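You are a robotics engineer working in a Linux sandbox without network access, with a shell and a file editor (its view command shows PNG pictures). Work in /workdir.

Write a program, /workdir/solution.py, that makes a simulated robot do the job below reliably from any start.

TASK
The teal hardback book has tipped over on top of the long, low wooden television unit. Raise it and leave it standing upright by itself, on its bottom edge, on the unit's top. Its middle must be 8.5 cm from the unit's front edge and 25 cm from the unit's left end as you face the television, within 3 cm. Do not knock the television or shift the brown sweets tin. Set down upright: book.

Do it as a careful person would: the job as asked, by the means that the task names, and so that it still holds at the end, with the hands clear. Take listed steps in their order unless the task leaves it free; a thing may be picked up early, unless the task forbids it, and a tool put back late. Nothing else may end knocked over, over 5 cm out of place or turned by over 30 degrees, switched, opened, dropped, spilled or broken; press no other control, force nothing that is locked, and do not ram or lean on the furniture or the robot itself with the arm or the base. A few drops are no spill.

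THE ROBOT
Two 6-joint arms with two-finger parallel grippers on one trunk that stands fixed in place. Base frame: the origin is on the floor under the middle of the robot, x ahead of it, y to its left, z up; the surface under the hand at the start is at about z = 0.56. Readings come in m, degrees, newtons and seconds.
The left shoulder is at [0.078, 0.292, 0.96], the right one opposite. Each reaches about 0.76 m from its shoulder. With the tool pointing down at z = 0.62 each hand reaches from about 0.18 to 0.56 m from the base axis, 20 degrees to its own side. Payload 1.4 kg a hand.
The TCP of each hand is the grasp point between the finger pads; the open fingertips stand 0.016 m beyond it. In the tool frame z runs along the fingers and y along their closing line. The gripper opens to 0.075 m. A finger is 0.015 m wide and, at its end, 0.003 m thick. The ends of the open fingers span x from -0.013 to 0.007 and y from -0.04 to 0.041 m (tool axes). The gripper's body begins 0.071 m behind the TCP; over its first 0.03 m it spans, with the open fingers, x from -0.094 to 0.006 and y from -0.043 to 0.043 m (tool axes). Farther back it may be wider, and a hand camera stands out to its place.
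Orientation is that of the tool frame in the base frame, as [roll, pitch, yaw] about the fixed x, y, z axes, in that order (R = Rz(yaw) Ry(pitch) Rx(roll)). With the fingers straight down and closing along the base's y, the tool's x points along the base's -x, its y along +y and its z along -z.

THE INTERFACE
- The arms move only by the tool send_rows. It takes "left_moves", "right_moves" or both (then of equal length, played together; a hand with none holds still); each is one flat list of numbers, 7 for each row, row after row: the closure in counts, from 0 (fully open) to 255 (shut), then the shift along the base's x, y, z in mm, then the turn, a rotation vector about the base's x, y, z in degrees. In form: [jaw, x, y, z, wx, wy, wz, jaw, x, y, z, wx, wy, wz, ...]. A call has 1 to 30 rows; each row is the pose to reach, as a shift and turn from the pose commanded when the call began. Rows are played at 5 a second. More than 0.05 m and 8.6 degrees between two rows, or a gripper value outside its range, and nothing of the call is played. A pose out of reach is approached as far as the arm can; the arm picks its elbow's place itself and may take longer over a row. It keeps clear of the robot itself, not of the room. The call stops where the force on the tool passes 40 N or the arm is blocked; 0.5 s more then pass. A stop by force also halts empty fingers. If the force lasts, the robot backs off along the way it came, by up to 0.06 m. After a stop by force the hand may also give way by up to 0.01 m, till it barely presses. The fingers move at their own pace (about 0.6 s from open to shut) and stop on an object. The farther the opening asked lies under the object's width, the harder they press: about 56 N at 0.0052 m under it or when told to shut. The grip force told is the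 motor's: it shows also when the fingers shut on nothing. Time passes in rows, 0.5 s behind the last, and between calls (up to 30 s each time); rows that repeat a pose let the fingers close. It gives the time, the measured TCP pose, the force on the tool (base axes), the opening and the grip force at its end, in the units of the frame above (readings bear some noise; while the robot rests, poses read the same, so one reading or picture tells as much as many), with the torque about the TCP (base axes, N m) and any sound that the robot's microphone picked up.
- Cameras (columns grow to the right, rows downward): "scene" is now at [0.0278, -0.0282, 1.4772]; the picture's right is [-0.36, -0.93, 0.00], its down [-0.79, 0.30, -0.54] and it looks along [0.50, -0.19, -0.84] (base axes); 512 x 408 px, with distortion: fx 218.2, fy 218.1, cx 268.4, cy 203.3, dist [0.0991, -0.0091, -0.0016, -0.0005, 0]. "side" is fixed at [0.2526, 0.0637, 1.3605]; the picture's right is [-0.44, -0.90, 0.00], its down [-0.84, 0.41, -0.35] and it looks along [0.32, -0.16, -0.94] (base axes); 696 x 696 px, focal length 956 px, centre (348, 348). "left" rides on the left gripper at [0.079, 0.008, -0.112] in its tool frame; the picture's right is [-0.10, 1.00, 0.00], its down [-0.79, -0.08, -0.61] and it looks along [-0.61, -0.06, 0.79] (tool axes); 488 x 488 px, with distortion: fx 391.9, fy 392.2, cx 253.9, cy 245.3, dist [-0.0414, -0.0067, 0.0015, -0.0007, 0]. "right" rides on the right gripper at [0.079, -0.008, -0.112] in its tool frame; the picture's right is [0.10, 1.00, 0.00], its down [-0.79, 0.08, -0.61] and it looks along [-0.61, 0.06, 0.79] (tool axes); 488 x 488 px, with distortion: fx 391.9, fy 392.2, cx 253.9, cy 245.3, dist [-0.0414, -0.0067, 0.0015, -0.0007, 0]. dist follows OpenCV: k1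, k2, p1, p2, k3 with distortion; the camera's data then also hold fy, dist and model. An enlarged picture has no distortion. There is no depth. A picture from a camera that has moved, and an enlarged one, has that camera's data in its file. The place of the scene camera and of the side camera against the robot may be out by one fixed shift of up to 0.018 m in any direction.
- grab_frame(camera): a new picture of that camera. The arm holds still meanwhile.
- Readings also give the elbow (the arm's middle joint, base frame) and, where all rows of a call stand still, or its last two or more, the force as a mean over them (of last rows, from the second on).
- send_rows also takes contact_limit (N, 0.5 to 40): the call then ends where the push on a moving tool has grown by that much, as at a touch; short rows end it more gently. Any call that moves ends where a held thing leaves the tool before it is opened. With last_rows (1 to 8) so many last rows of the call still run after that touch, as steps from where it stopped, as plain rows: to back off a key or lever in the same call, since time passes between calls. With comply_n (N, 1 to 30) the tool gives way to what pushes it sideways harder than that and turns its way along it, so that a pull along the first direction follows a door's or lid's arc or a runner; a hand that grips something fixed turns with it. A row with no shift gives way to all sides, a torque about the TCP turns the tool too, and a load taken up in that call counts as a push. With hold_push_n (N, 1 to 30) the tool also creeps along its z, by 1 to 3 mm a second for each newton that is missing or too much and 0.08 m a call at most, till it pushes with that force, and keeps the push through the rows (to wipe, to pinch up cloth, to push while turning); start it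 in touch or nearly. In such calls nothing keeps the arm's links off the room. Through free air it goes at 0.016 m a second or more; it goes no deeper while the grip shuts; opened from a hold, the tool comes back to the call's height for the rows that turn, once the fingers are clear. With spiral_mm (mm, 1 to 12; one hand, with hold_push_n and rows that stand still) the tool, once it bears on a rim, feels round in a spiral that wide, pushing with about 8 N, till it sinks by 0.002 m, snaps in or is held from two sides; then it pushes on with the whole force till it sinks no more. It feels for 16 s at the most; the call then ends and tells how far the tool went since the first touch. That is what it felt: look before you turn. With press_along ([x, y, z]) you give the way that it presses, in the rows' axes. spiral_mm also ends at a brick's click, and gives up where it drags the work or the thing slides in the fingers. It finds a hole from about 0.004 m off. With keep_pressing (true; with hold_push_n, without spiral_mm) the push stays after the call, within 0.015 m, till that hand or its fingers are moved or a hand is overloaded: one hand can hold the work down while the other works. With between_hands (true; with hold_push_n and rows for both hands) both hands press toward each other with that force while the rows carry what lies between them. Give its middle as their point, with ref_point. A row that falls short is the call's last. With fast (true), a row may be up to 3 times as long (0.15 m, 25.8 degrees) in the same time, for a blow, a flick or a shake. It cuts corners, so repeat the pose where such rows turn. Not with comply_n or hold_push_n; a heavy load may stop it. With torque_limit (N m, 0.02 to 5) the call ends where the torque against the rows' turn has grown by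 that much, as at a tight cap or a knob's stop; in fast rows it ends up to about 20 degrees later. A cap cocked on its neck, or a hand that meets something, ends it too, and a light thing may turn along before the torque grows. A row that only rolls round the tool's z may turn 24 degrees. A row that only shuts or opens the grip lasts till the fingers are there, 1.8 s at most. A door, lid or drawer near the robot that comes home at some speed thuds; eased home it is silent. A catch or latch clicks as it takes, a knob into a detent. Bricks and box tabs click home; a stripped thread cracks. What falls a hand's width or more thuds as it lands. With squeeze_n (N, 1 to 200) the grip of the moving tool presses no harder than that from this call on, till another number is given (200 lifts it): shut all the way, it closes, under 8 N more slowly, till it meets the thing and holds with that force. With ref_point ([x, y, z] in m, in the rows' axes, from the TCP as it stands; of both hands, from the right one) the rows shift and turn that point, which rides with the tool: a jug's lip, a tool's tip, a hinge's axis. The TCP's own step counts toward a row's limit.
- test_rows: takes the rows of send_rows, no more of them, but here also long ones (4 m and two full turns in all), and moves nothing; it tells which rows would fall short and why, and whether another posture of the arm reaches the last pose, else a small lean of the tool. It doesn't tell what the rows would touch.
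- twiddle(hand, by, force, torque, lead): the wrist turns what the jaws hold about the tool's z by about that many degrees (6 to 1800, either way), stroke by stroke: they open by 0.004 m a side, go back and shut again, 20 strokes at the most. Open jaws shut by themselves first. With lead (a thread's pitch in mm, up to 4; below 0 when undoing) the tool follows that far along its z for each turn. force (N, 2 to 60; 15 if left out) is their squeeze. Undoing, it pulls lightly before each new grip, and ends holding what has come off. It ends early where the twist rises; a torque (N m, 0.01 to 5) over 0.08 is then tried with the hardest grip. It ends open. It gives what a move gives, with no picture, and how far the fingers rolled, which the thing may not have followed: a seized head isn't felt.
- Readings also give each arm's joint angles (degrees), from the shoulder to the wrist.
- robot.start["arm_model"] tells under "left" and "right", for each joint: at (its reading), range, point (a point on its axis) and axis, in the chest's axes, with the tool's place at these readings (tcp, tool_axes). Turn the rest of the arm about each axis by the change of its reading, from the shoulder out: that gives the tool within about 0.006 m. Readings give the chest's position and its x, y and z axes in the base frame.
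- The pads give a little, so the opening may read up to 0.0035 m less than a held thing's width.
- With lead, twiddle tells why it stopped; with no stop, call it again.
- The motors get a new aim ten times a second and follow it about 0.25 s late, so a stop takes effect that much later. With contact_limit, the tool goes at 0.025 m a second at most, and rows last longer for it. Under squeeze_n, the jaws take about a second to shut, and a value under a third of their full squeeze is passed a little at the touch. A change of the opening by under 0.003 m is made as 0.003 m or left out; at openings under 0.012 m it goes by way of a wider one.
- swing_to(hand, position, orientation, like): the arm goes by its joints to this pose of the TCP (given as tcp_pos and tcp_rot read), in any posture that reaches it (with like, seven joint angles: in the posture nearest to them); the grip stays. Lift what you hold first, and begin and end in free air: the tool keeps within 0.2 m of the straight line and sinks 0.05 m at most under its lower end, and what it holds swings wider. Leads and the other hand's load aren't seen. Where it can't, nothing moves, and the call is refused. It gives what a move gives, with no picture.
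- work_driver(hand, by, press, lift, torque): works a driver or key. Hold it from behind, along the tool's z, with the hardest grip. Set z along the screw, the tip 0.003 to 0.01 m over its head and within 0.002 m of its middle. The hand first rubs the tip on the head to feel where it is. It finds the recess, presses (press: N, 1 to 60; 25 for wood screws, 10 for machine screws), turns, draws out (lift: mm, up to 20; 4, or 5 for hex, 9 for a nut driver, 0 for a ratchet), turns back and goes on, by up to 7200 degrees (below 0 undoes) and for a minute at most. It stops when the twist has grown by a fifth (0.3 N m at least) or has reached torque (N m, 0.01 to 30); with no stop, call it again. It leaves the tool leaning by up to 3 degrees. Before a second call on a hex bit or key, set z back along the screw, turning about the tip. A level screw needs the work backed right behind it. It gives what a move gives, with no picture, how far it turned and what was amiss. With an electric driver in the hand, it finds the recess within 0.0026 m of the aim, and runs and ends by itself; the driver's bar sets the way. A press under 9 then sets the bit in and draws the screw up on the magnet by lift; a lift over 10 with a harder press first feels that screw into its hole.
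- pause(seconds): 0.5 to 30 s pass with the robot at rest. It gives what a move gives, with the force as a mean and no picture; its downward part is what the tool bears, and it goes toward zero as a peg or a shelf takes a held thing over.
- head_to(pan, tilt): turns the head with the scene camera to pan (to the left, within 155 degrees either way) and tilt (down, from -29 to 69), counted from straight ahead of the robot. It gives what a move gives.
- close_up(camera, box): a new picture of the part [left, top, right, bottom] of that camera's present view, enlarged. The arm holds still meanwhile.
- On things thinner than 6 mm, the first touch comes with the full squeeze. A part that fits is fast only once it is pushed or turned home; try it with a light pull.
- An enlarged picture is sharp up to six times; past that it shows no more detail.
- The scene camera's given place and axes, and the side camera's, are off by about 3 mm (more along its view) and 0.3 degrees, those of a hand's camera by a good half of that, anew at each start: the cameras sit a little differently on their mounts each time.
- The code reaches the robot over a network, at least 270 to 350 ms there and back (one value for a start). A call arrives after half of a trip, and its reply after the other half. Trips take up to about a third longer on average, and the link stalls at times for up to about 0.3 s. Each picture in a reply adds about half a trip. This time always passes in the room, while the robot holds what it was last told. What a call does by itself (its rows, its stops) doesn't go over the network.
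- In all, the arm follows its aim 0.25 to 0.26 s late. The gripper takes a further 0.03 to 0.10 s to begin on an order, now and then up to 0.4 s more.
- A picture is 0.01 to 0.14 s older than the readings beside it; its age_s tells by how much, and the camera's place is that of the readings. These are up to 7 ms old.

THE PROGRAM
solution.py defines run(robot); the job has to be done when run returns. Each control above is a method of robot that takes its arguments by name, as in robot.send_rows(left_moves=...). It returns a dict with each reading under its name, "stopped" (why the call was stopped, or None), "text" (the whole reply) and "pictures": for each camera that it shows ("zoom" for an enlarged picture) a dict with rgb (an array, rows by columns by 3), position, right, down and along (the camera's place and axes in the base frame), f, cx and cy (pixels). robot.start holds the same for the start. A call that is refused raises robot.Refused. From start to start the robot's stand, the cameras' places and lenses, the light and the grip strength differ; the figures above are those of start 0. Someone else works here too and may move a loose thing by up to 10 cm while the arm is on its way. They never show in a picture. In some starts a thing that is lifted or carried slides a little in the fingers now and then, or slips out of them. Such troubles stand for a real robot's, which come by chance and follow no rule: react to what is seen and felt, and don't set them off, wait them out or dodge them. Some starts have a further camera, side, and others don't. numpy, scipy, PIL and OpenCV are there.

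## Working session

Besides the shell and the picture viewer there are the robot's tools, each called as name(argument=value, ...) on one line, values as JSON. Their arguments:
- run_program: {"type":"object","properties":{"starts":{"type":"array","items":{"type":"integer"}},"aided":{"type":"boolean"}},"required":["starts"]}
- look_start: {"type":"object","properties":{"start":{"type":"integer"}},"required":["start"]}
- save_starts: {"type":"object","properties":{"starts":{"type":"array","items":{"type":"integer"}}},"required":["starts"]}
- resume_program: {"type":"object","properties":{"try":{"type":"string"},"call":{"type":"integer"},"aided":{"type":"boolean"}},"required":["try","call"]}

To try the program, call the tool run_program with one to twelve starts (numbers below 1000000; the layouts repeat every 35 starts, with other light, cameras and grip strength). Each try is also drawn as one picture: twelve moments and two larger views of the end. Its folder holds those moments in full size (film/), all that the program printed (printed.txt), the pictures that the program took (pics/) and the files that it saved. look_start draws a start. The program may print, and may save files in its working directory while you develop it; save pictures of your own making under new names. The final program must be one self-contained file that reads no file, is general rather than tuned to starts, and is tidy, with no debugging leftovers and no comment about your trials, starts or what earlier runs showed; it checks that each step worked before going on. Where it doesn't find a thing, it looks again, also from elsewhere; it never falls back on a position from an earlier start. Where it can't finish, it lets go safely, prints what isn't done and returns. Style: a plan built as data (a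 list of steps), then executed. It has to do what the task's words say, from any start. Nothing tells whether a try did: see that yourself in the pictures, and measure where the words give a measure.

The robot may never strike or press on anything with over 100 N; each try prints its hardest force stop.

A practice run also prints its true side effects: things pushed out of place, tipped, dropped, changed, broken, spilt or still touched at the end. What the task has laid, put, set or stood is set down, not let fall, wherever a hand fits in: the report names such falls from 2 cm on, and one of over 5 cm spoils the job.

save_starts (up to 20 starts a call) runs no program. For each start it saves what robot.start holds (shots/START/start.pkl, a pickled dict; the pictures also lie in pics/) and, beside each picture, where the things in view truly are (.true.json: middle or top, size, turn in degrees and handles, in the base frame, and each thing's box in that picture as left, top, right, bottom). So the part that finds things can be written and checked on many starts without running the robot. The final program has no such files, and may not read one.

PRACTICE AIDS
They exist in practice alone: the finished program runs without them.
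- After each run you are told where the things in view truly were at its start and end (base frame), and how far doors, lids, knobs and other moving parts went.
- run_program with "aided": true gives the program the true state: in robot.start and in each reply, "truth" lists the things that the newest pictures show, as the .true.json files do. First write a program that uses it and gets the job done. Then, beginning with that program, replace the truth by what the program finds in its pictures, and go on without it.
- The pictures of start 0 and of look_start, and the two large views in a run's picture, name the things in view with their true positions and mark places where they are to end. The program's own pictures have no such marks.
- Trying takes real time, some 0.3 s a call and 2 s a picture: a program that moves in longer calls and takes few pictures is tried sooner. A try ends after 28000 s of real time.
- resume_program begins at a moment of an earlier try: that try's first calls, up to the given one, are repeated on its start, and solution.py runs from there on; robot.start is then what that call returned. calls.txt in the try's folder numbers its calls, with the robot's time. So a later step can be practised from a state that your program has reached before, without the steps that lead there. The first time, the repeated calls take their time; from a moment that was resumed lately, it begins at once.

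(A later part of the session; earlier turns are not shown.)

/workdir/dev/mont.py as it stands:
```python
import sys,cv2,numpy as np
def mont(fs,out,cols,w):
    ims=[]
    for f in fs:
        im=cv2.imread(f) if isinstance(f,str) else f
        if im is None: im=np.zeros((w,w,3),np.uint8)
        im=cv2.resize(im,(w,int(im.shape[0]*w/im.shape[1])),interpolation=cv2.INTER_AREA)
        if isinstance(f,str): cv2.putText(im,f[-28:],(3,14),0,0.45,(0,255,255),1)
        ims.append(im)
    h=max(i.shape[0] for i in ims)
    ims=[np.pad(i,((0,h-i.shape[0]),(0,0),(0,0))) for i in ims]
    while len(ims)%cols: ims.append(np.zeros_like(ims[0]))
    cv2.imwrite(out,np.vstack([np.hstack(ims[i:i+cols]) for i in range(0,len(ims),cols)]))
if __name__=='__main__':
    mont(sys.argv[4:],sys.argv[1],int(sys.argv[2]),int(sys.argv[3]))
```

View /workdir/dev/m1.png

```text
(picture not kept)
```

```bash
cd /workdir; cat > dev/kin.py <<'E'
import numpy as np, pickle, json, glob
from scipy.spatial.transform import Rotation as Rot
Z=np.array([0,0,1.])
def rot(axis,deg): 
    axis=np.asarray(axis,float); return Rot.from_rotvec(axis/np.linalg.norm(axis)*np.radians(deg)).as_matrix()
def fk(model,q,chest=np.array([0,0,.96])):
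    R=np.eye(3); t=np.zeros(3); pts=[]
    for i in range(7):
        ax=np.array(model['axis'][i]); p=np.array(model['point'][i])
        pts.append(R@p+t+chest)
        if not ax.any(): continue
        Ri=rot(ax,q[i]-model['at'][i]); 
        t=t+R@(p-Ri@p); R=R@Ri
    return R@np.array(model['tcp'])+t+chest, R@np.array(model['tool_axes']).T, np.array(pts)
def truth(s):
    T={}
    for f in glob.glob(f'/workdir/shots/{s}/pics/*.true.json'):
        for t in json.load(open(f))['things']: T[t['name']]=t
    return T
def start(s): return pickle.load(open(f'/workdir/shots/{s}/start.pkl','rb'))
if __name__=='__main__':
    np.set_printoptions(precision=4,suppress=True)
    for s in (0,3,24):
      d=start(s)
      for h in ('left','right'):
        m=d['arm_model'][h]
        p,R,pts=fk(m,[0,0,0,90,0,90,0]); print(h,p,R.round(3).tolist()); print(pts[[0,1,3,4,5,6]].round(4).tolist())
E
python3 dev/kin.py
```

```text
left [0.5653 0.2999 1.24  ] [[-0.0, 0.0, 1.0], [0.0, 1.0, -0.0], [-1.0, 0.0, -0.0]]
[[0.06, 0.3, 0.9191], [0.08, 0.3, 0.96], [0.08, 0.3, 1.224], [0.325, 0.2999, 1.284], [0.3991, 0.3, 1.3234], [0.4343, 0.3, 1.2839]]
right [ 0.5654 -0.3     1.24  ] [[-0.0, -0.0, 1.0], [-0.0, 1.0, -0.0], [-1.0, -0.0, 0.0]]
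[[0.06, -0.3, 0.9191], [0.0801, -0.3, 0.96], [0.0799, -0.3, 1.224], [0.325, -0.3, 1.284], [0.399, -0.2999, 1.3235], [0.4343, -0.3, 1.284]]
left [0.5653 0.3    1.24  ] [[-0.0, 0.0, 1.0], [-0.0, 1.0, -0.0], [-1.0, -0.0, -0.0]]
[[0.06, 0.3, 0.9191], [0.08, 0.2999, 0.96], [0.08, 0.2999, 1.2239], [0.325, 0.2999, 1.284], [0.399, 0.3, 1.3235], [0.4344, 0.3, 1.284]]
right [ 0.5652 -0.3     1.24  ] [[0.0, -0.0, 1.0], [-0.0, 1.0, 0.0], [-1.0, 0.0, 0.0]]
[[0.06, -0.3, 0.9191], [0.08, -0.2999, 0.96], [0.08, -0.3, 1.224], [0.3249, -0.2999, 1.284], [0.399, -0.3, 1.3235], [0.4342, -0.3, 1.284]]
left [0.5653 0.3    1.24  ] [[-0.0, -0.0, 1.0], [-0.0, 1.0, 0.0], [-1.0, -0.0, -0.0]]
[[0.06, 0.3, 0.9191], [0.08, 0.3, 0.96], [0.08, 0.2999, 1.224], [0.325, 0.3, 1.284], [0.399, 0.3, 1.3235], [0.4343, 0.3, 1.284]]
right [ 0.5653 -0.3     1.24  ] [[-0.0, 0.0, 1.0], [0.0, 1.0, -0.0], [-1.0, 0.0, -0.0]]
[[0.06, -0.3, 0.9191], [0.08, -0.3, 0.96], [0.08, -0.2999, 1.224], [0.325, -0.3, 1.284], [0.399, -0.3001, 1.3235], [0.4343, -0.3, 1.284]]
```

```bash
cd /workdir; cat >> dev/kin.py <<'E'

LO=np.array([-148,-88,2,-88,2,-118.]); HI=np.array([173,118,175,88,178,118.])
FORE=np.hypot(.245,.06); FA=np.degrees(np.arctan2(.06,.245))
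def ik(hand,p,R):
    """returns joints(6), margin(deg), stretch, points"""
    sg=1 if hand=='right' else -1
    base=np.array([.06,-.3*sg,.96])
    x,y,z=R.T
    W=p-.1663*z-.044*x
    az=np.arctan2(W[1]-base[1],W[0]-base[0])
    er=np.array([np.cos(az),np.sin(az),0]); n=np.array([-er[1],er[0],0])
    yaw=np.degrees(np.arcsin(np.clip(z@n,-1,1)))
    pitch=np.arctan2(-z[2],z@er)   # down positive
    d=np.cos(pitch)*er-np.sin(pitch)*Z
    P4=W-.074*d
    r=(P4-base)@er-.02; h=P4[2]-base[2]; D=np.hypot(r,h)
    stretch=.264+FORE-D
    Dc=min(D,.264+FORE-1e-6); Dc=max(Dc,.02)
    a1=np.arccos(np.clip((.264**2+Dc**2-FORE**2)/(2*.264*Dc),-1,1)); a2=np.arccos(np.clip((.264**2+FORE**2-Dc**2)/(2*.264*FORE),-1,1))
    q2=90-np.degrees(np.arctan2(h,r)+a1)
    q3=180-np.degrees(a2)+FA
    q4=(np.degrees(pitch)-(q2+q3-90)+180)%360-180
    x0=np.cross(n,d)
    y0=np.cross(z,x0)
    roll=np.degrees(np.arctan2(x@y0,x@x0))
    q=np.array([sg*np.degrees(az),q2,q3,q4,90+sg*yaw,sg*roll])
    E=base+.02*er+.264*(np.sin(np.radians(q2))*er+np.cos(np.radians(q2))*Z)
    return q,min((q-LO).min(),(HI-q).min()),stretch,(base+.02*er,E,P4,W)
def unit_frame(s):
    T=truth(s); b=T['book']; 
    yaw=b['yaw']+0.4
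    A=-np.array([np.cos(np.radians(yaw)),np.sin(np.radians(yaw)),0]); B=np.cross(Z,A)
    O=np.array(b['centre'])-.164*A-.101*B; O[2]=.56
    return O,np.c_[A,B,Z]
E
cat > dev/t1.py <<'E'
from kin import *
np.set_printoptions(precision=3,suppress=True,linewidth=200)
d=start(0); rng=np.random.default_rng(0)
for h in ('left','right'):
    for k in range(3):
        q=[rng.uniform(-60,60),rng.uniform(0,90),0,rng.uniform(30,150),rng.uniform(-80,80),rng.uniform(20,160),rng.uniform(-100,100)]
        p,R,_=fk(d['arm_model'][h],q); print(h,np.array(q),ik(h,p,R)[0])
for s in range(35):
    O,U=unit_frame(s); print(s,'robot in unit frame',U.T@(np.array([0,0,.56])-O),'heading',np.degrees(np.arctan2(U[0,1],U[0,0])).round(),'L',(U.T@(np.array([.06,.3,.56])-O))[:2],'R',(U.T@(np.array([.06,-.3,.56])-O))[:2])
E
cd dev; python3 t1.py
```

```text
left [ 16.435  24.281   0.     34.917 -77.356 133.858  82.551] [ 16.435  24.272  34.935 -77.358  46.145  82.552]
left [ 12.796  65.655   0.     95.235  69.612 134.219 -99.452] [ 12.806  65.63   95.268  69.61   45.789 -99.453]
left [ 42.889   3.023   0.    117.559 -51.895 140.845   8.292] [ 42.902   3.046 117.533 -51.893  39.15    8.281]
right [-24.035  38.042   0.     33.398 -60.115 113.887  29.438] [-24.027  38.108  33.241 -60.03   66.104  29.431]
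right [ 13.846  34.531   0.    149.665  76.934 115.976  30.092] [ 13.861  34.513 149.684  76.928  64.027  30.091]
right [ 22.614  35.003   0.     46.212  35.438  93.55  -37.952] [ 22.621  35.012  46.192  35.443  86.441 -37.954]
0 robot in unit frame [ 0.617 -0.288  0.   ] heading 141.0 L [ 0.38  -0.482] R [ 0.761 -0.018]
1 robot in unit frame [ 0.632 -0.284  0.   ] heading 129.0 L [ 0.361 -0.424] R [ 0.829 -0.05 ]
2 robot in unit frame [ 0.636 -0.307  0.   ] heading 139.0 L [ 0.393 -0.493] R [ 0.789 -0.042]
3 robot in unit frame [ 0.6   -0.296  0.   ] heading 180.0 L [ 0.538 -0.596] R [0.542 0.004]
4 robot in unit frame [ 0.633 -0.29   0.   ] heading 134.0 L [ 0.375 -0.454] R [ 0.809 -0.04 ]
5 robot in unit frame [ 0.609 -0.365  0.   ] heading 137.0 L [ 0.359 -0.542] R [ 0.771 -0.106]
6 robot in unit frame [ 0.603 -0.283  0.   ] heading 129.0 L [ 0.331 -0.423] R [ 0.8   -0.049]
7 robot in unit frame [ 0.661 -0.286  0.   ] heading 134.0 L [ 0.402 -0.449] R [ 0.837 -0.036]
8 robot in unit frame [ 0.646 -0.324  0.   ] heading 138.0 L [ 0.4   -0.506] R [ 0.804 -0.062]
9 robot in unit frame [ 0.629 -0.284  0.   ] heading 132.0 L [ 0.365 -0.439] R [ 0.814 -0.04 ]
10 robot in unit frame [ 0.669 -0.33   0.   ] heading 133.0 L [ 0.408 -0.489] R [ 0.849 -0.083]
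11 robot in unit frame [ 0.624 -0.292  0.   ] heading 129.0 L [ 0.352 -0.432] R [ 0.821 -0.058]
12 robot in unit frame [ 0.65  -0.336  0.   ] heading 142.0 L [ 0.416 -0.534] R [ 0.789 -0.064]
13 robot in unit frame [ 0.636 -0.282  0.   ] heading 129.0 L [ 0.364 -0.422] R [ 0.833 -0.048]
14 robot in unit frame [ 0.617 -0.351  0.   ] heading 137.0 L [ 0.368 -0.528] R [ 0.78  -0.092]
15 robot in unit frame [ 0.662 -0.294  0.   ] heading 136.0 L [ 0.409 -0.466] R [ 0.829 -0.038]
16 robot in unit frame [ 0.637 -0.341  0.   ] heading 132.0 L [ 0.373 -0.496] R [ 0.822 -0.097]
17 robot in unit frame [ 0.631 -0.346  0.   ] heading 174.0 L [ 0.538 -0.637] R [ 0.605 -0.041]
18 robot in unit frame [ 0.591 -0.361  0.   ] heading 135.0 L [ 0.336 -0.529] R [ 0.763 -0.108]
19 robot in unit frame [ 0.653 -0.306  0.   ] heading 134.0 L [ 0.394 -0.47 ] R [ 0.829 -0.056]
20 robot in unit frame [ 0.626 -0.355  0.   ] heading 176.0 L [ 0.544 -0.649] R [ 0.59  -0.051]
21 robot in unit frame [ 0.66  -0.319  0.   ] heading 141.0 L [ 0.423 -0.513] R [ 0.804 -0.049]
22 robot in unit frame [ 0.673 -0.306  0.   ] heading 137.0 L [ 0.423 -0.482] R [ 0.835 -0.046]
23 robot in unit frame [ 0.652 -0.329  0.   ] heading 141.0 L [ 0.416 -0.522] R [ 0.796 -0.059]
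24 robot in unit frame [ 0.604 -0.358  0.   ] heading 85.0 L [ 0.311 -0.27 ] R [ 0.908 -0.327]
25 robot in unit frame [ 0.628 -0.314  0.   ] heading 142.0 L [ 0.394 -0.512] R [ 0.767 -0.041]
26 robot in unit frame [ 0.638 -0.302  0.   ] heading 141.0 L [ 0.401 -0.496] R [ 0.782 -0.032]
27 robot in unit frame [ 0.658 -0.318  0.   ] heading 132.0 L [ 0.393 -0.472] R [ 0.842 -0.074]
28 robot in unit frame [ 0.598 -0.359  0.   ] heading 141.0 L [ 0.361 -0.553] R [ 0.742 -0.089]
29 robot in unit frame [ 0.662 -0.343  0.   ] heading 138.0 L [ 0.415 -0.524] R [ 0.82  -0.081]
30 robot in unit frame [ 0.624 -0.348  0.   ] heading 175.0 L [ 0.536 -0.641] R [ 0.592 -0.044]
31 robot in unit frame [ 0.608 -0.367  0.   ] heading 134.0 L [ 0.349 -0.53 ] R [ 0.784 -0.116]
32 robot in unit frame [ 0.659 -0.329  0.   ] heading 141.0 L [ 0.422 -0.522] R [ 0.803 -0.059]
33 robot in unit frame [ 0.655 -0.339  0.   ] heading 140.0 L [ 0.415 -0.529] R [ 0.804 -0.072]
34 robot in unit frame [ 0.614 -0.351  0.   ] heading 137.0 L [ 0.365 -0.528] R [ 0.777 -0.092]
```

```bash
cd /workdir/dev; sed -i 's/90+sg\*yaw/90-sg*yaw/' kin.py; cat > t2.py <<'E'
from kin import *
import sys
np.set_printoptions(precision=0,suppress=True,linewidth=220)
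th=np.radians(18.5)
w=np.array([np.cos(th),0,-np.sin(th)]); h=np.array([0,-1.,0]); t=np.cross(w,h)
Bk=np.c_[w,h,t]; C=np.array([.164,.101,.04])
def grasp(phi,flip):
    z=np.array([np.sin(np.radians(phi)),-np.cos(np.radians(phi)),0]); y=np.array([0,0,flip*1.]); return np.c_[np.cross(y,z),y,z]
def score(r): return min(r[1],r[2]*500)
for s in (0,1,5,18,28,29,10,3,17,20,24):
    O,U=unit_frame(s)
    for hand in ('left','right'):
      for flip in (1,-1):
        line=''
        for phi in range(-75,76,15):
            G=grasp(phi,flip); g=np.array([-.03,.0875,0])
            r=ik(hand,O+U@(C+Bk@g),U@Bk@G)
            best=(-999,0)
            for gam in range(0,360,10):
                w2=np.array([np.cos(np.radians(gam)),np.sin(np.radians(gam)),0]); B2=np.c_[w2,Z,np.cross(w2,Z)]
                r2=ik(hand,O+U@(np.array([.25,.085,.1175+.01])+B2@g),U@B2@G)
                if score(r2)>best[0]: best=(score(r2),gam)
            line+=f'{phi:3d}:{score(r):4.0f}/{best[0]:3.0f}@{best[1]:3d} '
        print(s,hand[0],'%2d'%flip,line)
E
python3 t2.py
```

```text
0 l  1 -75: -24/ 44@320 -60: -23/ 55@280 -45: -12/ 32@280 -30: -10/  2@280 -15:  -4/-21@ 60   0:   5/ -3@ 50  15:   5/  5@160  30:   0/  8@ 40  45: -29/ 11@ 40  60: -75/ 13@ 40  75:-104/  3@ 40 
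0 l -1 -75: -50/ -3@350 -60: -26/  4@350 -45: -23/  6@220 -30: -12/  2@220 -15:  -6/ -5@340   0:  -3/-19@240  15:   4/  1@100  30: -12/ 32@100  45: -61/ 61@100  60: -42/ 58@ 80  75: -71/ 39@140 
0 r  1 -75: -32/ 39@ 30 -60: -40/ 59@320 -45: -52/ 62@350 -30: -69/ 32@350 -15:-107/  7@100   0:-146/ 15@240  15:-156/ 20@240  30:-167/ 23@100  45:-175/ 26@100  60:-181/ 22@100  75:-183/ 13@100 
0 r -1 -75: -26/ 13@ 60 -60: -27/ 21@ 60 -45: -33/ 20@ 60 -30: -44/ 18@ 60 -15: -79/ 15@ 60   0:-116/  8@280  15:-128/ 30@170  30:-142/ 62@170  45:-155/ 66@190  60:-166/ 53@140  75:-175/ 33@130 
1 l  1 -75: -29/ 38@240 -60: -27/ 59@310 -45: -27/ 62@280 -30: -25/ 33@280 -15: -18/  8@170   0:  -7/ 15@ 30  15:  11/ 19@ 30  30:  15/ 22@170  45: -10/ 25@170  60: -53/ 25@170  75: -78/ 13@170 
1 l -1 -75: -32/ 13@210 -60: -26/ 20@210 -45: -14/ 21@210 -30: -20/ 19@210 -15: -21/ 16@210   0: -17/  8@210  15:  -6/ 31@100  30: -16/ 62@100  45: -48/ 66@ 80  60: -21/ 53@130  75: -47/ 32@140 
1 r  1 -75: -55/ 46@ 20 -60: -63/ 48@350 -45: -75/ 25@350 -30: -90/ -4@350 -15:-113/-27@130   0:-174/ -9@120  15:-185/  1@110  30:-197/  6@110  45:-206/  5@110  60:-213/  7@230  75:-216/  2@230 
1 r -1 -75: -50/ -5@280 -60: -51/  1@ 50 -45: -55/  2@ 50 -30: -65/ -0@290 -15: -84/ -9@ 40   0:-143/-25@310  15:-155/ -6@170  30:-170/ 25@170  45:-184/ 55@170  60:-197/ 61@190  75:-206/ 40@130 
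5 l  1 -75: -39/ 42@280 -60: -21/ 28@280 -45: -21/  4@280 -30:  -8/-25@280 -15:  -3/-46@ 80   0:  -2/-24@ 60  15:  -9/-12@ 50  30: -13/ -3@150  45: -34/ -6@150  60: -81/ -3@ 40  75:-117/-11@160 
5 l -1 -75: -73/-23@340 -60: -46/ -7@220 -45: -26/-12@330 -30: -21/-11@230 -15: -12/-23@240   0:  -3/-45@260  15:   2/-26@100  30:  -5/  5@100  45: -38/ 34@100  60: -46/ 58@100  75: -82/ 44@130 
5 r  1 -75: -34/ 41@300 -60: -40/ 60@  0 -45: -49/ 45@340 -30: -62/ 16@340 -15: -78/ -8@100   0:-145/  5@220  15:-155/  9@220  30:-167/ 11@220  45:-178/ 12@220  60:-186/  9@220  75:-191/ -1@ 90 
5 r -1 -75: -34/  9@ 50 -60: -31/ 10@270 -45: -34/ 10@270 -30: -40/  7@270 -15: -52/  3@ 40   0:-114/ -7@280  15:-125/ 14@160  30:-140/ 46@160  45:-154/ 73@170  60:-168/ 54@130  75:-179/ 35@120 
18 l  1 -75: -35/ 44@300 -60: -23/ 36@280 -45: -14/ 12@280 -30:  -4/-17@280 -15:   0/-39@ 70   0:   3/-17@140  15:   3/ -6@150  30:  -5/ -1@150  45: -23/  4@ 40  60: -68/  1@ 40  75:-105/ -4@160 
18 l -1 -75: -69/-11@210 -60: -42/ -3@340 -45: -20/ -2@220 -30: -22/ -6@330 -15:  -7/-17@320   0:  -0/-37@250  15:   5/-18@100  30:  -4/ 13@100  45: -35/ 42@100  60: -33/ 60@ 80  75: -70/ 43@130 
18 r  1 -75: -31/ 41@300 -60: -37/ 59@  0 -45: -46/ 48@340 -30: -58/ 19@340 -15: -74/ -5@100   0:-141/  6@220  15:-151/ 10@220  30:-164/ 12@ 90  45:-174/ 13@220  60:-183/ 11@220  75:-188/  3@ 90 
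18 r -1 -75: -31/ 11@ 50 -60: -29/ 15@270 -45: -31/ 14@270 -30: -37/ 11@270 -15: -48/  5@270   0:-111/ -4@280  15:-121/ 17@160  30:-136/ 49@160  45:-151/ 71@140  60:-164/ 54@130  75:-175/ 36@120 
28 l  1 -75: -43/ 36@280 -60: -20/ 22@280 -45: -20/ -1@280 -30: -12/-30@280 -15:  -6/-52@110   0:  -6/-28@130  15:  -8/-15@140  30: -17/ -4@150  45: -39/ -6@150  60: -85/ -8@ 40  75:-121/-12@160 
28 l -1 -75: -77/-23@340 -60: -50/-12@220 -45: -29/-12@330 -30: -20/-17@230 -15: -20/-28@240   0:  -6/-50@260  15:  -0/-32@100  30:  -5/ -0@100  45: -37/ 29@100  60: -50/ 52@100  75: -86/ 46@130 
28 r  1 -75: -24/ 38@300 -60: -30/ 58@ 10 -45: -39/ 62@340 -30: -52/ 32@340 -15: -69/  7@230   0:-133/ 16@ 90  15:-142/ 21@ 90  30:-154/ 24@230  45:-164/ 24@230  60:-172/ 20@230  75:-177/ 12@230 
28 r -1 -75: -23/ 13@270 -60: -21/ 19@270 -45: -24/ 19@270 -30: -30/ 17@270 -15: -44/ 14@270   0:-102/  8@ 50  15:-113/ 30@160  30:-127/ 62@160  45:-141/ 65@140  60:-154/ 54@190  75:-165/ 34@200 
29 l  1 -75: -34/ 44@280 -60: -21/ 30@290 -45: -21/  7@290 -30: -12/-22@290 -15:  -9/-44@130   0: -12/-23@ 70  15: -10/ -9@ 60  30: -22/ -3@160  45: -53/  2@ 50  60:-101/ -4@ 50  75:-129/-11@170 
29 l -1 -75: -66/-12@220 -60: -42/-13@230 -45: -24/ -5@230 -30: -20/-14@340 -15: -15/-22@330   0:  -6/-42@310  15:  -1/-24@110  30: -11/  7@110  45: -60/ 37@110  60: -66/ 60@100  75: -96/ 43@140 
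29 r  1 -75: -51/ 46@310 -60: -58/ 49@340 -45: -69/ 25@340 -30: -83/ -4@340 -15:-102/-26@200   0:-168/-10@110  15:-179/  2@220  30:-191/  5@220  45:-201/  5@220  60:-209/  5@100  75:-213/  4@100 
29 r -1 -75: -48/ -7@ 50 -60: -47/  3@280 -45: -51/  1@280 -30: -59/ -1@ 40 -15: -74/ -9@290   0:-137/-25@ 20  15:-148/ -6@160  30:-163/ 26@160  45:-178/ 55@160  60:-191/ 61@140  75:-202/ 41@200 
10 l  1 -75: -23/ 47@320 -60: -24/ 48@290 -45: -11/ 25@290 -30:  -4/ -4@290 -15:  -1/-27@140   0:   1/-11@160  15:  -2/  3@ 50  30:  -9/  4@ 50  45: -43/  3@ 50  60: -88/  2@170  75:-115/  4@170 
10 l -1 -75: -53/ -9@220 -60: -30/  3@350 -45: -22/ -1@350 -30: -16/ -2@230 -15:  -6/-10@340   0:  -0/-26@330  15:   4/ -6@110  30: -14/ 25@110  45: -55/ 55@110  60: -55/ 60@130  75: -82/ 41@ 70 
10 r  1 -75: -62/ 44@  0 -60: -69/ 34@340 -45: -81/ 11@340 -30: -95/-18@340 -15:-113/-40@140   0:-182/-19@120  15:-192/ -9@210  30:-205/  2@110  45:-215/  3@220  60:-223/ -3@220  75:-227/ -6@100 
10 r -1 -75: -59/-10@ 50 -60: -58/ -9@280 -45: -62/ -5@ 40 -30: -70/ -9@290 -15: -85/-18@300   0:-150/-38@320  15:-161/-20@160  30:-177/ 12@160  45:-192/ 41@160  60:-205/ 61@150  75:-216/ 44@130 
3 l  1 -75: -71/ -9@290 -60: -56/-24@290 -45: -48/-47@290 -30: -46/-76@290 -15: -49/-97@110   0: -57/-66@110  15: -69/-41@ 90  30: -84/-26@ 80  45:-125/-24@ 70  60:-170/-22@160  75:-196/-30@ 60 
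3 l -1 -75:-101/-41@240 -60: -81/-31@250 -45: -64/-32@260 -30: -52/-43@270 -15: -44/-65@290   0: -42/-96@290  15: -45/-78@110  30: -52/-46@110  45: -89/-17@110  60:-135/  6@110  75:-162/ 20@110 
3 r  1 -75: -40/ 18@290 -60: -36/ 29@280 -45: -31/ 39@ 50 -30: -37/ 44@ 50 -15: -71/ 52@340   0: -55/ 56@270  15: -63/ 51@ 70  30: -70/ 51@ 80  45: -75/ 46@240  60: -79/ 35@240  75: -81/ 21@ 90 
3 r -1 -75: -43/ 23@260 -60: -43/ 34@ 70 -45: -43/ 46@ 70 -30: -47/ 52@250 -15: -60/ 53@240   0: -39/ 53@160  15: -41/ 45@230  30: -51/ 41@100  45: -60/ 32@220  60: -69/ 28@110  75: -75/ 16@120 
17 l  1 -75: -86/-28@290 -60: -71/-43@290 -45: -62/-66@290 -30: -59/-95@290 -15: -62/-117@110   0: -70/-85@110  15: -82/-55@120  30: -97/-38@ 90  45:-134/-31@ 80  60:-182/-31@ 70  75:-210/-39@160 
17 l -1 -75:-117/-47@250 -60: -96/-41@260 -45: -79/-43@270 -30: -66/-57@300 -15: -58/-84@290   0: -55/-115@290  15: -58/-97@110  30: -66/-65@110  45: -97/-36@110  60:-146/-13@110  75:-175/  1@110 
17 r  1 -75: -26/ 26@ 30 -60: -20/ 38@ 30 -45: -20/ 50@290 -30: -20/ 60@ 40 -15: -56/ 63@340   0: -76/ 47@260  15: -84/ 45@250  30: -93/ 43@ 80  45:-101/ 42@240  60:-107/ 30@240  75:-110/ 17@ 90 
17 r -1 -75: -28/ 17@260 -60: -28/ 30@260 -45: -26/ 40@ 70 -30: -23/ 44@250 -15: -60/ 46@ 80   0: -50/ 49@ 90  15: -59/ 61@110  30: -71/ 52@110  45: -83/ 44@220  60: -93/ 32@210  75:-101/ 19@120 
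20 l  1 -75: -91/-35@290 -60: -76/-50@290 -45: -67/-73@290 -30: -64/-102@290 -15: -67/-123@110   0: -75/-91@110  15: -87/-60@110  30:-103/-41@ 90  45:-139/-33@ 80  60:-187/-32@150  75:-216/-43@ 70 
20 l -1 -75:-123/-50@330 -60:-101/-44@320 -45: -84/-47@310 -30: -71/-63@290 -15: -63/-90@290   0: -61/-121@290  15: -63/-104@110  30: -71/-72@110  45:-102/-43@110  60:-151/-20@110  75:-181/ -5@110 
20 r  1 -75: -30/ 25@290 -60: -25/ 38@290 -45: -18/ 48@280 -30: -22/ 58@280 -15: -49/ 64@340   0: -69/ 48@260  15: -77/ 45@250  30: -86/ 46@240  45: -94/ 45@ 80  60:-100/ 33@ 80  75:-104/ 19@230 
20 r -1 -75: -31/ 18@ 60 -60: -32/ 32@250 -45: -30/ 44@250 -30: -28/ 46@ 70 -15: -51/ 46@ 80   0: -43/ 51@ 90  15: -52/ 59@210  30: -63/ 52@100  45: -75/ 45@100  60: -85/ 33@110  75: -94/ 23@200 
24 l  1 -75: -65/ 25@230 -60: -60/ 37@230 -45: -59/ 47@220 -30: -56/ 57@340 -15: -49/ 65@280   0: -37/ 49@200  15: -10/ 47@190  30:   7/ 44@180  45:  15/ 44@ 20  60: -11/ 31@ 20  75: -20/ 18@170 
24 l -1 -75: -49/ 18@  0 -60: -50/ 30@  0 -45: -51/ 42@190 -30: -52/ 45@ 10 -15: -52/ 47@ 20   0: -48/ 51@160  15: -30/ 57@150  30: -44/ 50@ 40  45:   3/ 44@ 40  60:  12/ 32@ 50  75:  -5/ 18@140 
24 r  1 -75:-104/-28@330 -60:-106/-42@330 -45:-112/-66@330 -30:-122/-95@330 -15:-135/-116@150   0:-148/-84@150  15:-199/-54@140  30:-239/-38@170  45:-257/-31@180  60:-271/-31@190  75:-281/-38@100 
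24 r -1 -75:-114/-47@ 10 -60:-106/-40@  0 -45:-102/-43@350 -30:-104/-57@320 -15:-110/-83@330   0:-118/-114@330  15:-166/-96@150  30:-206/-65@150  45:-226/-36@150  60:-244/-12@150  75:-260/  2@150 
```

```bash
cd /workdir/dev; cat > t3.py <<'E'
from kin import *
import sys
np.set_printoptions(precision=0,suppress=True,linewidth=220)
th=np.radians(18.5)
w=np.array([np.cos(th),0,-np.sin(th)]); h=np.array([0,-1.,0]); t=np.cross(w,h)
Bk=np.c_[w,h,t]; C=np.array([.164,.101,.04])
def grasp(phi,flip):
    z=np.array([np.sin(np.radians(phi)),-np.cos(np.radians(phi)),0]); y=np.array([0,0,flip*1.]); return np.c_[np.cross(y,z),y,z]
def score(r): return min(r[1],r[2]*500)
for s in (0,1,28,29,3,17,20,24):
    O,U=unit_frame(s)
    for hand in ('left','right'):
      for flip in (1,-1):
        line=''; ok=False
        for phi in range(-60,61,15):
            G=grasp(phi,flip); g=np.array([-.035,.0975,0])
            res=None
            for mis in range(0,51,5):
                bb=(-999,0)
                for dr in range(0,360,15):   # axis of the misalignment in the book's plane; 0: pitch about the bottom edge, 90: about the fore-edge
                    ax=-np.cos(np.radians(dr))*w+np.sin(np.radians(dr))*-h
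                    Rt=U@rot(ax,mis)@Bk@G; p=O+U@(C+Bk@g)
                    sc=min(score(ik(hand,p,Rt)),score(ik(hand,p+U@np.array([0,-.05,0]),Rt)))
                    if sc>bb[0]: bb=(sc,dr)
                if bb[0]>8: res=(mis,bb[1]); break
            best=(-999,0)
            for gam in range(0,360,10):
                w2=np.array([np.cos(np.radians(gam)),np.sin(np.radians(gam)),0]); B2=np.c_[w2,Z,np.cross(w2,Z)]
                r2=ik(hand,O+U@(np.array([.25,.085,.1175+.01])+B2@g),U@B2@G)
                if score(r2)>best[0]: best=(score(r2),gam)
            line+=f'{phi:3d}:{"%2d,%3d"%res if res else "  --  "}/{best[0]:3.0f} |'; ok|=res is not None
        if ok: print('%2d'%s,hand[0],'%2d'%flip,line)
E
python3 t3.py
```

```text
 0 l  1 -60:35,315/ 53 |-45:40,315/ 29 |-30:35,330/ -1 |-15:30,330/-19 |  0:15,345/ -3 | 15: 5, 30/  5 | 30:10, 60/  8 | 45:35, 90/ 12 | 60:  --  / 13 |
 0 l -1 -60:25,285/  5 |-45:30,315/  6 |-30:35,330/  1 |-15:35,330/ -6 |  0:30,330/-21 | 15:25,315/  2 | 30:20,285/ 34 | 45:  --  / 64 | 60:  --  / 59 |
 0 r  1 -60:40,330/ 59 |-45:50,  0/ 59 |-30:  --  / 29 |-15:  --  /  8 |  0:  --  / 15 | 15:  --  / 20 | 30:  --  / 23 | 45:  --  / 26 | 60:  --  / 22 |
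 0 r -1 -60:30,285/ 20 |-45:30,285/ 19 |-30:  --  / 17 |-15:  --  / 14 |  0:  --  /  7 | 15:  --  / 32 | 30:  --  / 64 | 45:  --  / 64 | 60:  --  / 54 |
 1 l  1 -60:45,315/ 60 |-45:50,315/ 59 |-30:45,330/ 29 |-15:40,330/  8 |  0:25,345/ 15 | 15: 5, 15/ 19 | 30: 0,  0/ 22 | 45:15, 75/ 26 | 60:35, 90/ 25 |
 1 l -1 -60:35,315/ 22 |-45:40,315/ 21 |-30:45,330/ 18 |-15:45,330/ 15 |  0:40,330/  7 | 15:35,315/ 32 | 30:40,300/ 64 | 45:  --  / 65 | 60:  --  / 54 |
28 l  1 -60:25,300/ 20 |-45:30,315/ -4 |-30:25,330/-33 |-15:20,345/-50 |  0:10, 15/-28 | 15:10, 30/-15 | 30:30, 75/ -3 | 45:  --  / -5 | 60:  --  / -7 |
28 l -1 -60:40,270/-12 |-45:30,300/-13 |-30:25,315/-18 |-15:25,330/-30 |  0:20,330/-53 | 15:10,315/-30 | 30:20,300/  2 | 45:  --  / 31 | 60:  --  / 55 |
28 r  1 -60:30,315/ 58 |-45:35,345/ 59 |-30:50, 15/ 29 |-15:  --  /  7 |  0:  --  / 16 | 15:  --  / 21 | 30:  --  / 24 | 45:  --  / 24 | 60:  --  / 20 |
28 r -1 -60:25,285/ 18 |-45:25,300/ 18 |-30:40,270/ 16 |-15:  --  / 13 |  0:  --  /  7 | 15:  --  / 32 | 30:  --  / 64 | 45:  --  / 64 | 60:  --  / 54 |
29 l  1 -60:30,300/ 28 |-45:30,315/  4 |-30:25,330/-25 |-15:15,330/-42 |  0:10, 15/-22 | 15:15, 30/ -9 | 30:40, 75/ -2 | 45:  --  /  2 | 60:  --  / -4 |
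29 l -1 -60:35,270/-13 |-45:25,300/ -6 |-30:25,330/-15 |-15:25,330/-24 |  0:15,330/-45 | 15:15,300/-22 | 30:30,300/  9 | 45:  --  / 39 | 60:  --  / 60 |
 3 r  1 -60:40,285/ 29 |-45:25,300/ 39 |-30:20,330/ 44 |-15:25,  0/ 54 |  0:35, 15/ 53 | 15:40, 30/ 49 | 30:45, 45/ 48 | 45:50, 60/ 46 | 60:50, 75/ 35 |
 3 r -1 -60:  --  / 33 |-45:  --  / 45 |-30:  --  / 51 |-15:  --  / 52 |  0:40, 45/ 52 | 15:40, 45/ 45 | 30:40, 45/ 40 | 45:45, 45/ 33 | 60:50, 60/ 28 |
17 r  1 -60:35,285/ 39 |-45:25,300/ 50 |-30:15,345/ 61 |-15:25, 15/ 60 |  0:40, 30/ 45 | 15:50, 45/ 43 | 30:  --  / 44 | 45:  --  / 41 | 60:  --  / 30 |
17 r -1 -60:45,285/ 30 |-45:45,270/ 40 |-30:  --  / 43 |-15:  --  / 44 |  0:  --  / 48 | 15:  --  / 60 | 30:  --  / 52 | 45:  --  / 44 | 60:  --  / 32 |
20 r  1 -60:40,285/ 38 |-45:25,300/ 48 |-30:15,345/ 59 |-15:20,  0/ 62 |  0:35, 30/ 47 | 15:45, 45/ 45 | 30:  --  / 45 | 45:  --  / 44 | 60:  --  / 31 |
20 r -1 -60:50,285/ 32 |-45:45,270/ 43 |-30:  --  / 45 |-15:  --  / 45 |  0:  --  / 49 | 15:50, 60/ 58 | 30:50, 60/ 51 | 45:  --  / 44 | 60:  --  / 32 |
24 l  1 -60:  --  / 38 |-45:  --  / 47 |-30:  --  / 58 |-15:  --  / 63 |  0:40,330/ 47 | 15:10, 15/ 45 | 30: 5, 30/ 45 | 45: 0,  0/ 43 | 60: 5, 60/ 31 |
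24 l -1 -60:50,315/ 30 |-45:  --  / 42 |-30:  --  / 44 |-15:  --  / 46 |  0:  --  / 50 | 15:  --  / 57 | 30:  --  / 49 | 45: 5,150/ 43 | 60: 0,  0/ 31 |
```

```bash
cd /workdir; cat > solution.py <<'E'
import numpy as np, pickle
def proj(c,P):
    d=np.array(P)-c['position']; return c['cx']+c['f']*(d@c['right'])/(d@c['along']), c['cy']+c['f']*(d@c['down'])/(d@c['along'])
def run(robot):
    s=robot.start
    print(s['truth'])
    b=[t for t in s['truth'] if t['name']=='book'][0]
    d=np.array(b['centre'])-s['pictures']['scene']['position']
    r=robot.head_to(pan=float(np.degrees(np.arctan2(d[1],d[0]))),tilt=float(np.degrees(np.arctan2(-d[2],np.hypot(d[0],d[1])))))
    print(r['text']); print(r.keys())
    r=robot.grab_frame(camera='scene'); print(r['text']); c=r['pictures']['scene']
    u,v=proj(c,b['centre'])
    for k in (0.16,0.3):
        w=k*c['f']
        r=robot.close_up(camera='scene',box=[int(u-w),int(v-w),int(u+w),int(v+w)]); print(r['text']); print({a:(x if a!='rgb' else x.shape) for a,x in r['pictures']['zoom'].items()})
    r=robot.send_rows(left_moves=[0,0,0,20,0,0,0]*3); print(r['text'], r['pictures'].keys())
    r=robot.test_rows(left_moves=[0,300,0,0,0,0,0]); print(r)
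    r=robot.pause(seconds=1); print(r['text'])
E
```

```text
(no output)
```

run_program(starts=[1], aided=true)

```text
start 1: the program ran to its end; ended at 7 s after 7 calls; force stops 0; side effects: none; picture: runs/004_start1/film.png
truly, at the start (base frame, m): book middle [0.593, 0.126, 0.6], turned 51.0 degrees; television middle [0.312, -0.4, 0.8], turned -129.0 degrees; television plug middle [0.751, -0.177, 0.78], turned -129.0 degrees; television cord middle [0.612, -0.266, 0.592]; sweets tin middle [0.681, 0.163, 0.577], turned 141.0 degrees
truly, at the end (base frame, m): book middle [0.593, 0.126, 0.6], turned 51.0 degrees; television middle [0.312, -0.4, 0.8], turned -129.0 degrees; television plug middle [0.751, -0.177, 0.78], turned -129.0 degrees; television cord middle [0.612, -0.266, 0.592]; sweets tin middle [0.681, 0.163, 0.577], turned 141.0 degrees
cp_pos: [0.3884, -0.0751, 0.838]
right_tcp_rot: [179.5, 0.1, 179.9]
right_contact_force: [0.2, -0.7, 0.3]
right_mean force: [0.47, -0.22, 0.21]
right_wrist_torque: [0.02, 0.02, 0.0]
right_gripper_width: 0.075
right_grip_force: 0.0
right_joint angles: [31.0, 41.3, 0.0, 80.9, 57.4, 89.6, 31.1]
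right_elbow: [0.226, -0.2002, 1.158]
left joints allow a turn about the tool's z of: [130.0, -110.0]
chest position: [-0.0001, 0.0003, 0.9599]
chest axes: [[1.0, 0.0, 0.0], [0.0, 1.0, 0.0], [0.0, 0.0, 1.0]]
head pan, tilt: [12.0, 56.2] dict_keys([])
{'stopped': None, 'text': 'left hand would fall short: row 1 (row 1: joint 4 at its end (1 is at the shoulder); short by 0.156 m and 0.0 degrees; no clear posture reaches the last pose from here)', 'left hand would fall short': 'row 1 (row 1: joint 4 at its end (1 is at the shoulder); short by 0.156 m and 0.0 degrees; no clear posture reaches the last pose from here)', 'truth': [{'name': 'book', 'centre': [0.593, 0.126, 0.6], 'size': [0.032, 0.16, 0.235], 'yaw': 51.0, 'tilt': 90, 'foot_top_z': [0.56, 0.641]}, {'name': 'television', 'centre': [0.312, -0.4, 0.8], 'size': [0.73, 0.19, 0.48], 'yaw': -129.0, 'tilt': 0, 'foot_top_z': [0.56, 1.04]}, {'name': 'television plug', 'centre': [0.751, -0.177, 0.78], 'size': [0.036, 0.04, 0.043], 'yaw': -129.0, 'tilt': 90, 'foot_top_z': [0.76, 0.8]}, {'name': 'television cord', 'centre': [0.612, -0.266, 0.592], 'corners': [[0.388, -0.462, 0.566], [0.748, -0.158, 0.629], [0.747, -0.156, 0.608], [0.388, -0.462, 0.566]], 'top_z': 0.75}, {'name': 'sweets tin', 'centre': [0.681, 0.163, 0.577], 'size': [0.075, 0.1, 0.035], 'yaw': 141.0, 'tilt': 0, 'foot_top_z': [0.56, 0.595]}], 'pictures': {}}
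time: 6.7
left_tcp_pos: [0.381, 0.2332, 0.8495]
left_tcp_rot: [-179.9, -1.9, 180.0]
left_contact_force: [0.6, 0.8, -1.2]
left_mean force: [-0.36, 0.7, -2.07]
left_wrist_torque: [-0.03, -0.03, 0.0]
left_gripper_width: 0.075
left_grip_force: 0.0
left_joint angles: [10.2, 29.1, 0.0, 98.7, 54.1, 89.6, 10.2]
left_elbow: [0.2059, 0.274, 1.191]
right_tcp_pos: [0.3884, -0.0751, 0.838]
right_tcp_rot: [179.5, 0.1, 179.9]
right_contact_force: [0.1, -0.3, -0.1]
right_mean force: [-0.17, 0.03, -0.03]
right_wrist_torque: [-0.03, 0.0, -0.02]
right_gripper_width: 0.075
right_grip_force: 0.1
right_joint angles: [31.0, 41.3, 0.0, 80.9, 57.4, 89.6, 31.1]
right_elbow: [0.226, -0.2002, 1.158]
chest position: [-0.0001, 0.0003, 0.9599]
chest axes: [[1.0, 0.0, 0.0], [0.0, 1.0, 0.0], [0.0, 0.0, 1.0]]
head pan, tilt: [12.0, 56.2]
```

```bash
cd /workdir/runs/004_start1; ls . pics; cat calls.txt; grep -n -v -E '^(left|right)_|chest' printed.txt | cut -c1-420 | head -24; cd /workdir; python3 dev/mont.py dev/m1.png 2 800 runs/004_start1/pics/*zoom*.png
```

```text
.:
calls.txt
film
film.png
pics
printed.txt
solution.py

pics:
000_left.json
000_left.png
000_right.json
000_right.png
000_scene.json
000_scene.png
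000_side.json
000_side.png
002_scene.json
002_scene.png
003_zoom.json
003_zoom.png
004_zoom.json
004_zoom.png
1 1.3 s head_to
2 1.7 s grab_frame
3 2.2 s close_up
4 2.8 s close_up
5 4.5 s send_rows
6 4.8 s test_rows
7 6.7 s pause
1:[{'name': 'book', 'centre': [0.593, 0.126, 0.6], 'size': [0.032, 0.16, 0.235], 'yaw': 51.0, 'tilt': 90, 'foot_top_z': [0.56, 0.641]}, {'name': 'television', 'centre': [0.312, -0.4, 0.8], 'size': [0.73, 0.19, 0.48], 'yaw': -129.0, 'tilt': 0, 'foot_top_z': [0.56, 1.04]}, {'name': 'television plug', 'centre': [0.751, -0.177, 0.78], 'size': [0.036, 0.04, 0.043], 'yaw': -129.0, 'tilt': 90, 'foot_top_z': [0.76, 0.8]}, {'
2:time: 1.3
21:head pan, tilt: [12.0, 56.2]
23:taken
24:6.32 times; it has an f, cx and cy of its own
25:{'position': array([0.033 , 0.0168, 1.4791]), 'right': array([ 0.2085, -0.978 ,  0.    ]), 'down': array([-0.8131, -0.1733, -0.5558]), 'along': array([ 0.5436,  0.1159, -0.8313]), 'f': 1287.0, 'cx': 248.9, 'cy': 190.5, 'age_s': 0.128, 'rgb': (410, 512, 3)}
26:3.36 times; it has an f, cx and cy of its own
27:{'position': array([0.033 , 0.0168, 1.4791]), 'right': array([ 0.2085, -0.978 ,  0.    ]), 'down': array([-0.8131, -0.1733, -0.5558]), 'along': array([ 0.5436,  0.1159, -0.8313]), 'f': 684.6, 'cx': 250.6, 'cy': 197.2, 'age_s': 0.128, 'rgb': (410, 512, 3)}
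28:time: 4.5
47:left joints allow a turn about the tool's z of: [130.0, -110.0]
50:head pan, tilt: [12.0, 56.2] dict_keys([])
51:{'stopped': None, 'text': 'left hand would fall short: row 1 (row 1: joint 4 at its end (1 is at the shoulder); short by 0.156 m and 0.0 degrees; no clear posture reaches the last pose from here)', 'left hand would fall short': 'row 1 (row 1: joint 4 at its end (1 is at the shoulder); short by 0.156 m and 0.0 degrees; no clear posture reaches the last pose from here)', 'truth': [{'name': 'book', 'centre': [0.593, 
52:time: 6.7
73:head pan, tilt: [12.0, 56.2]
```

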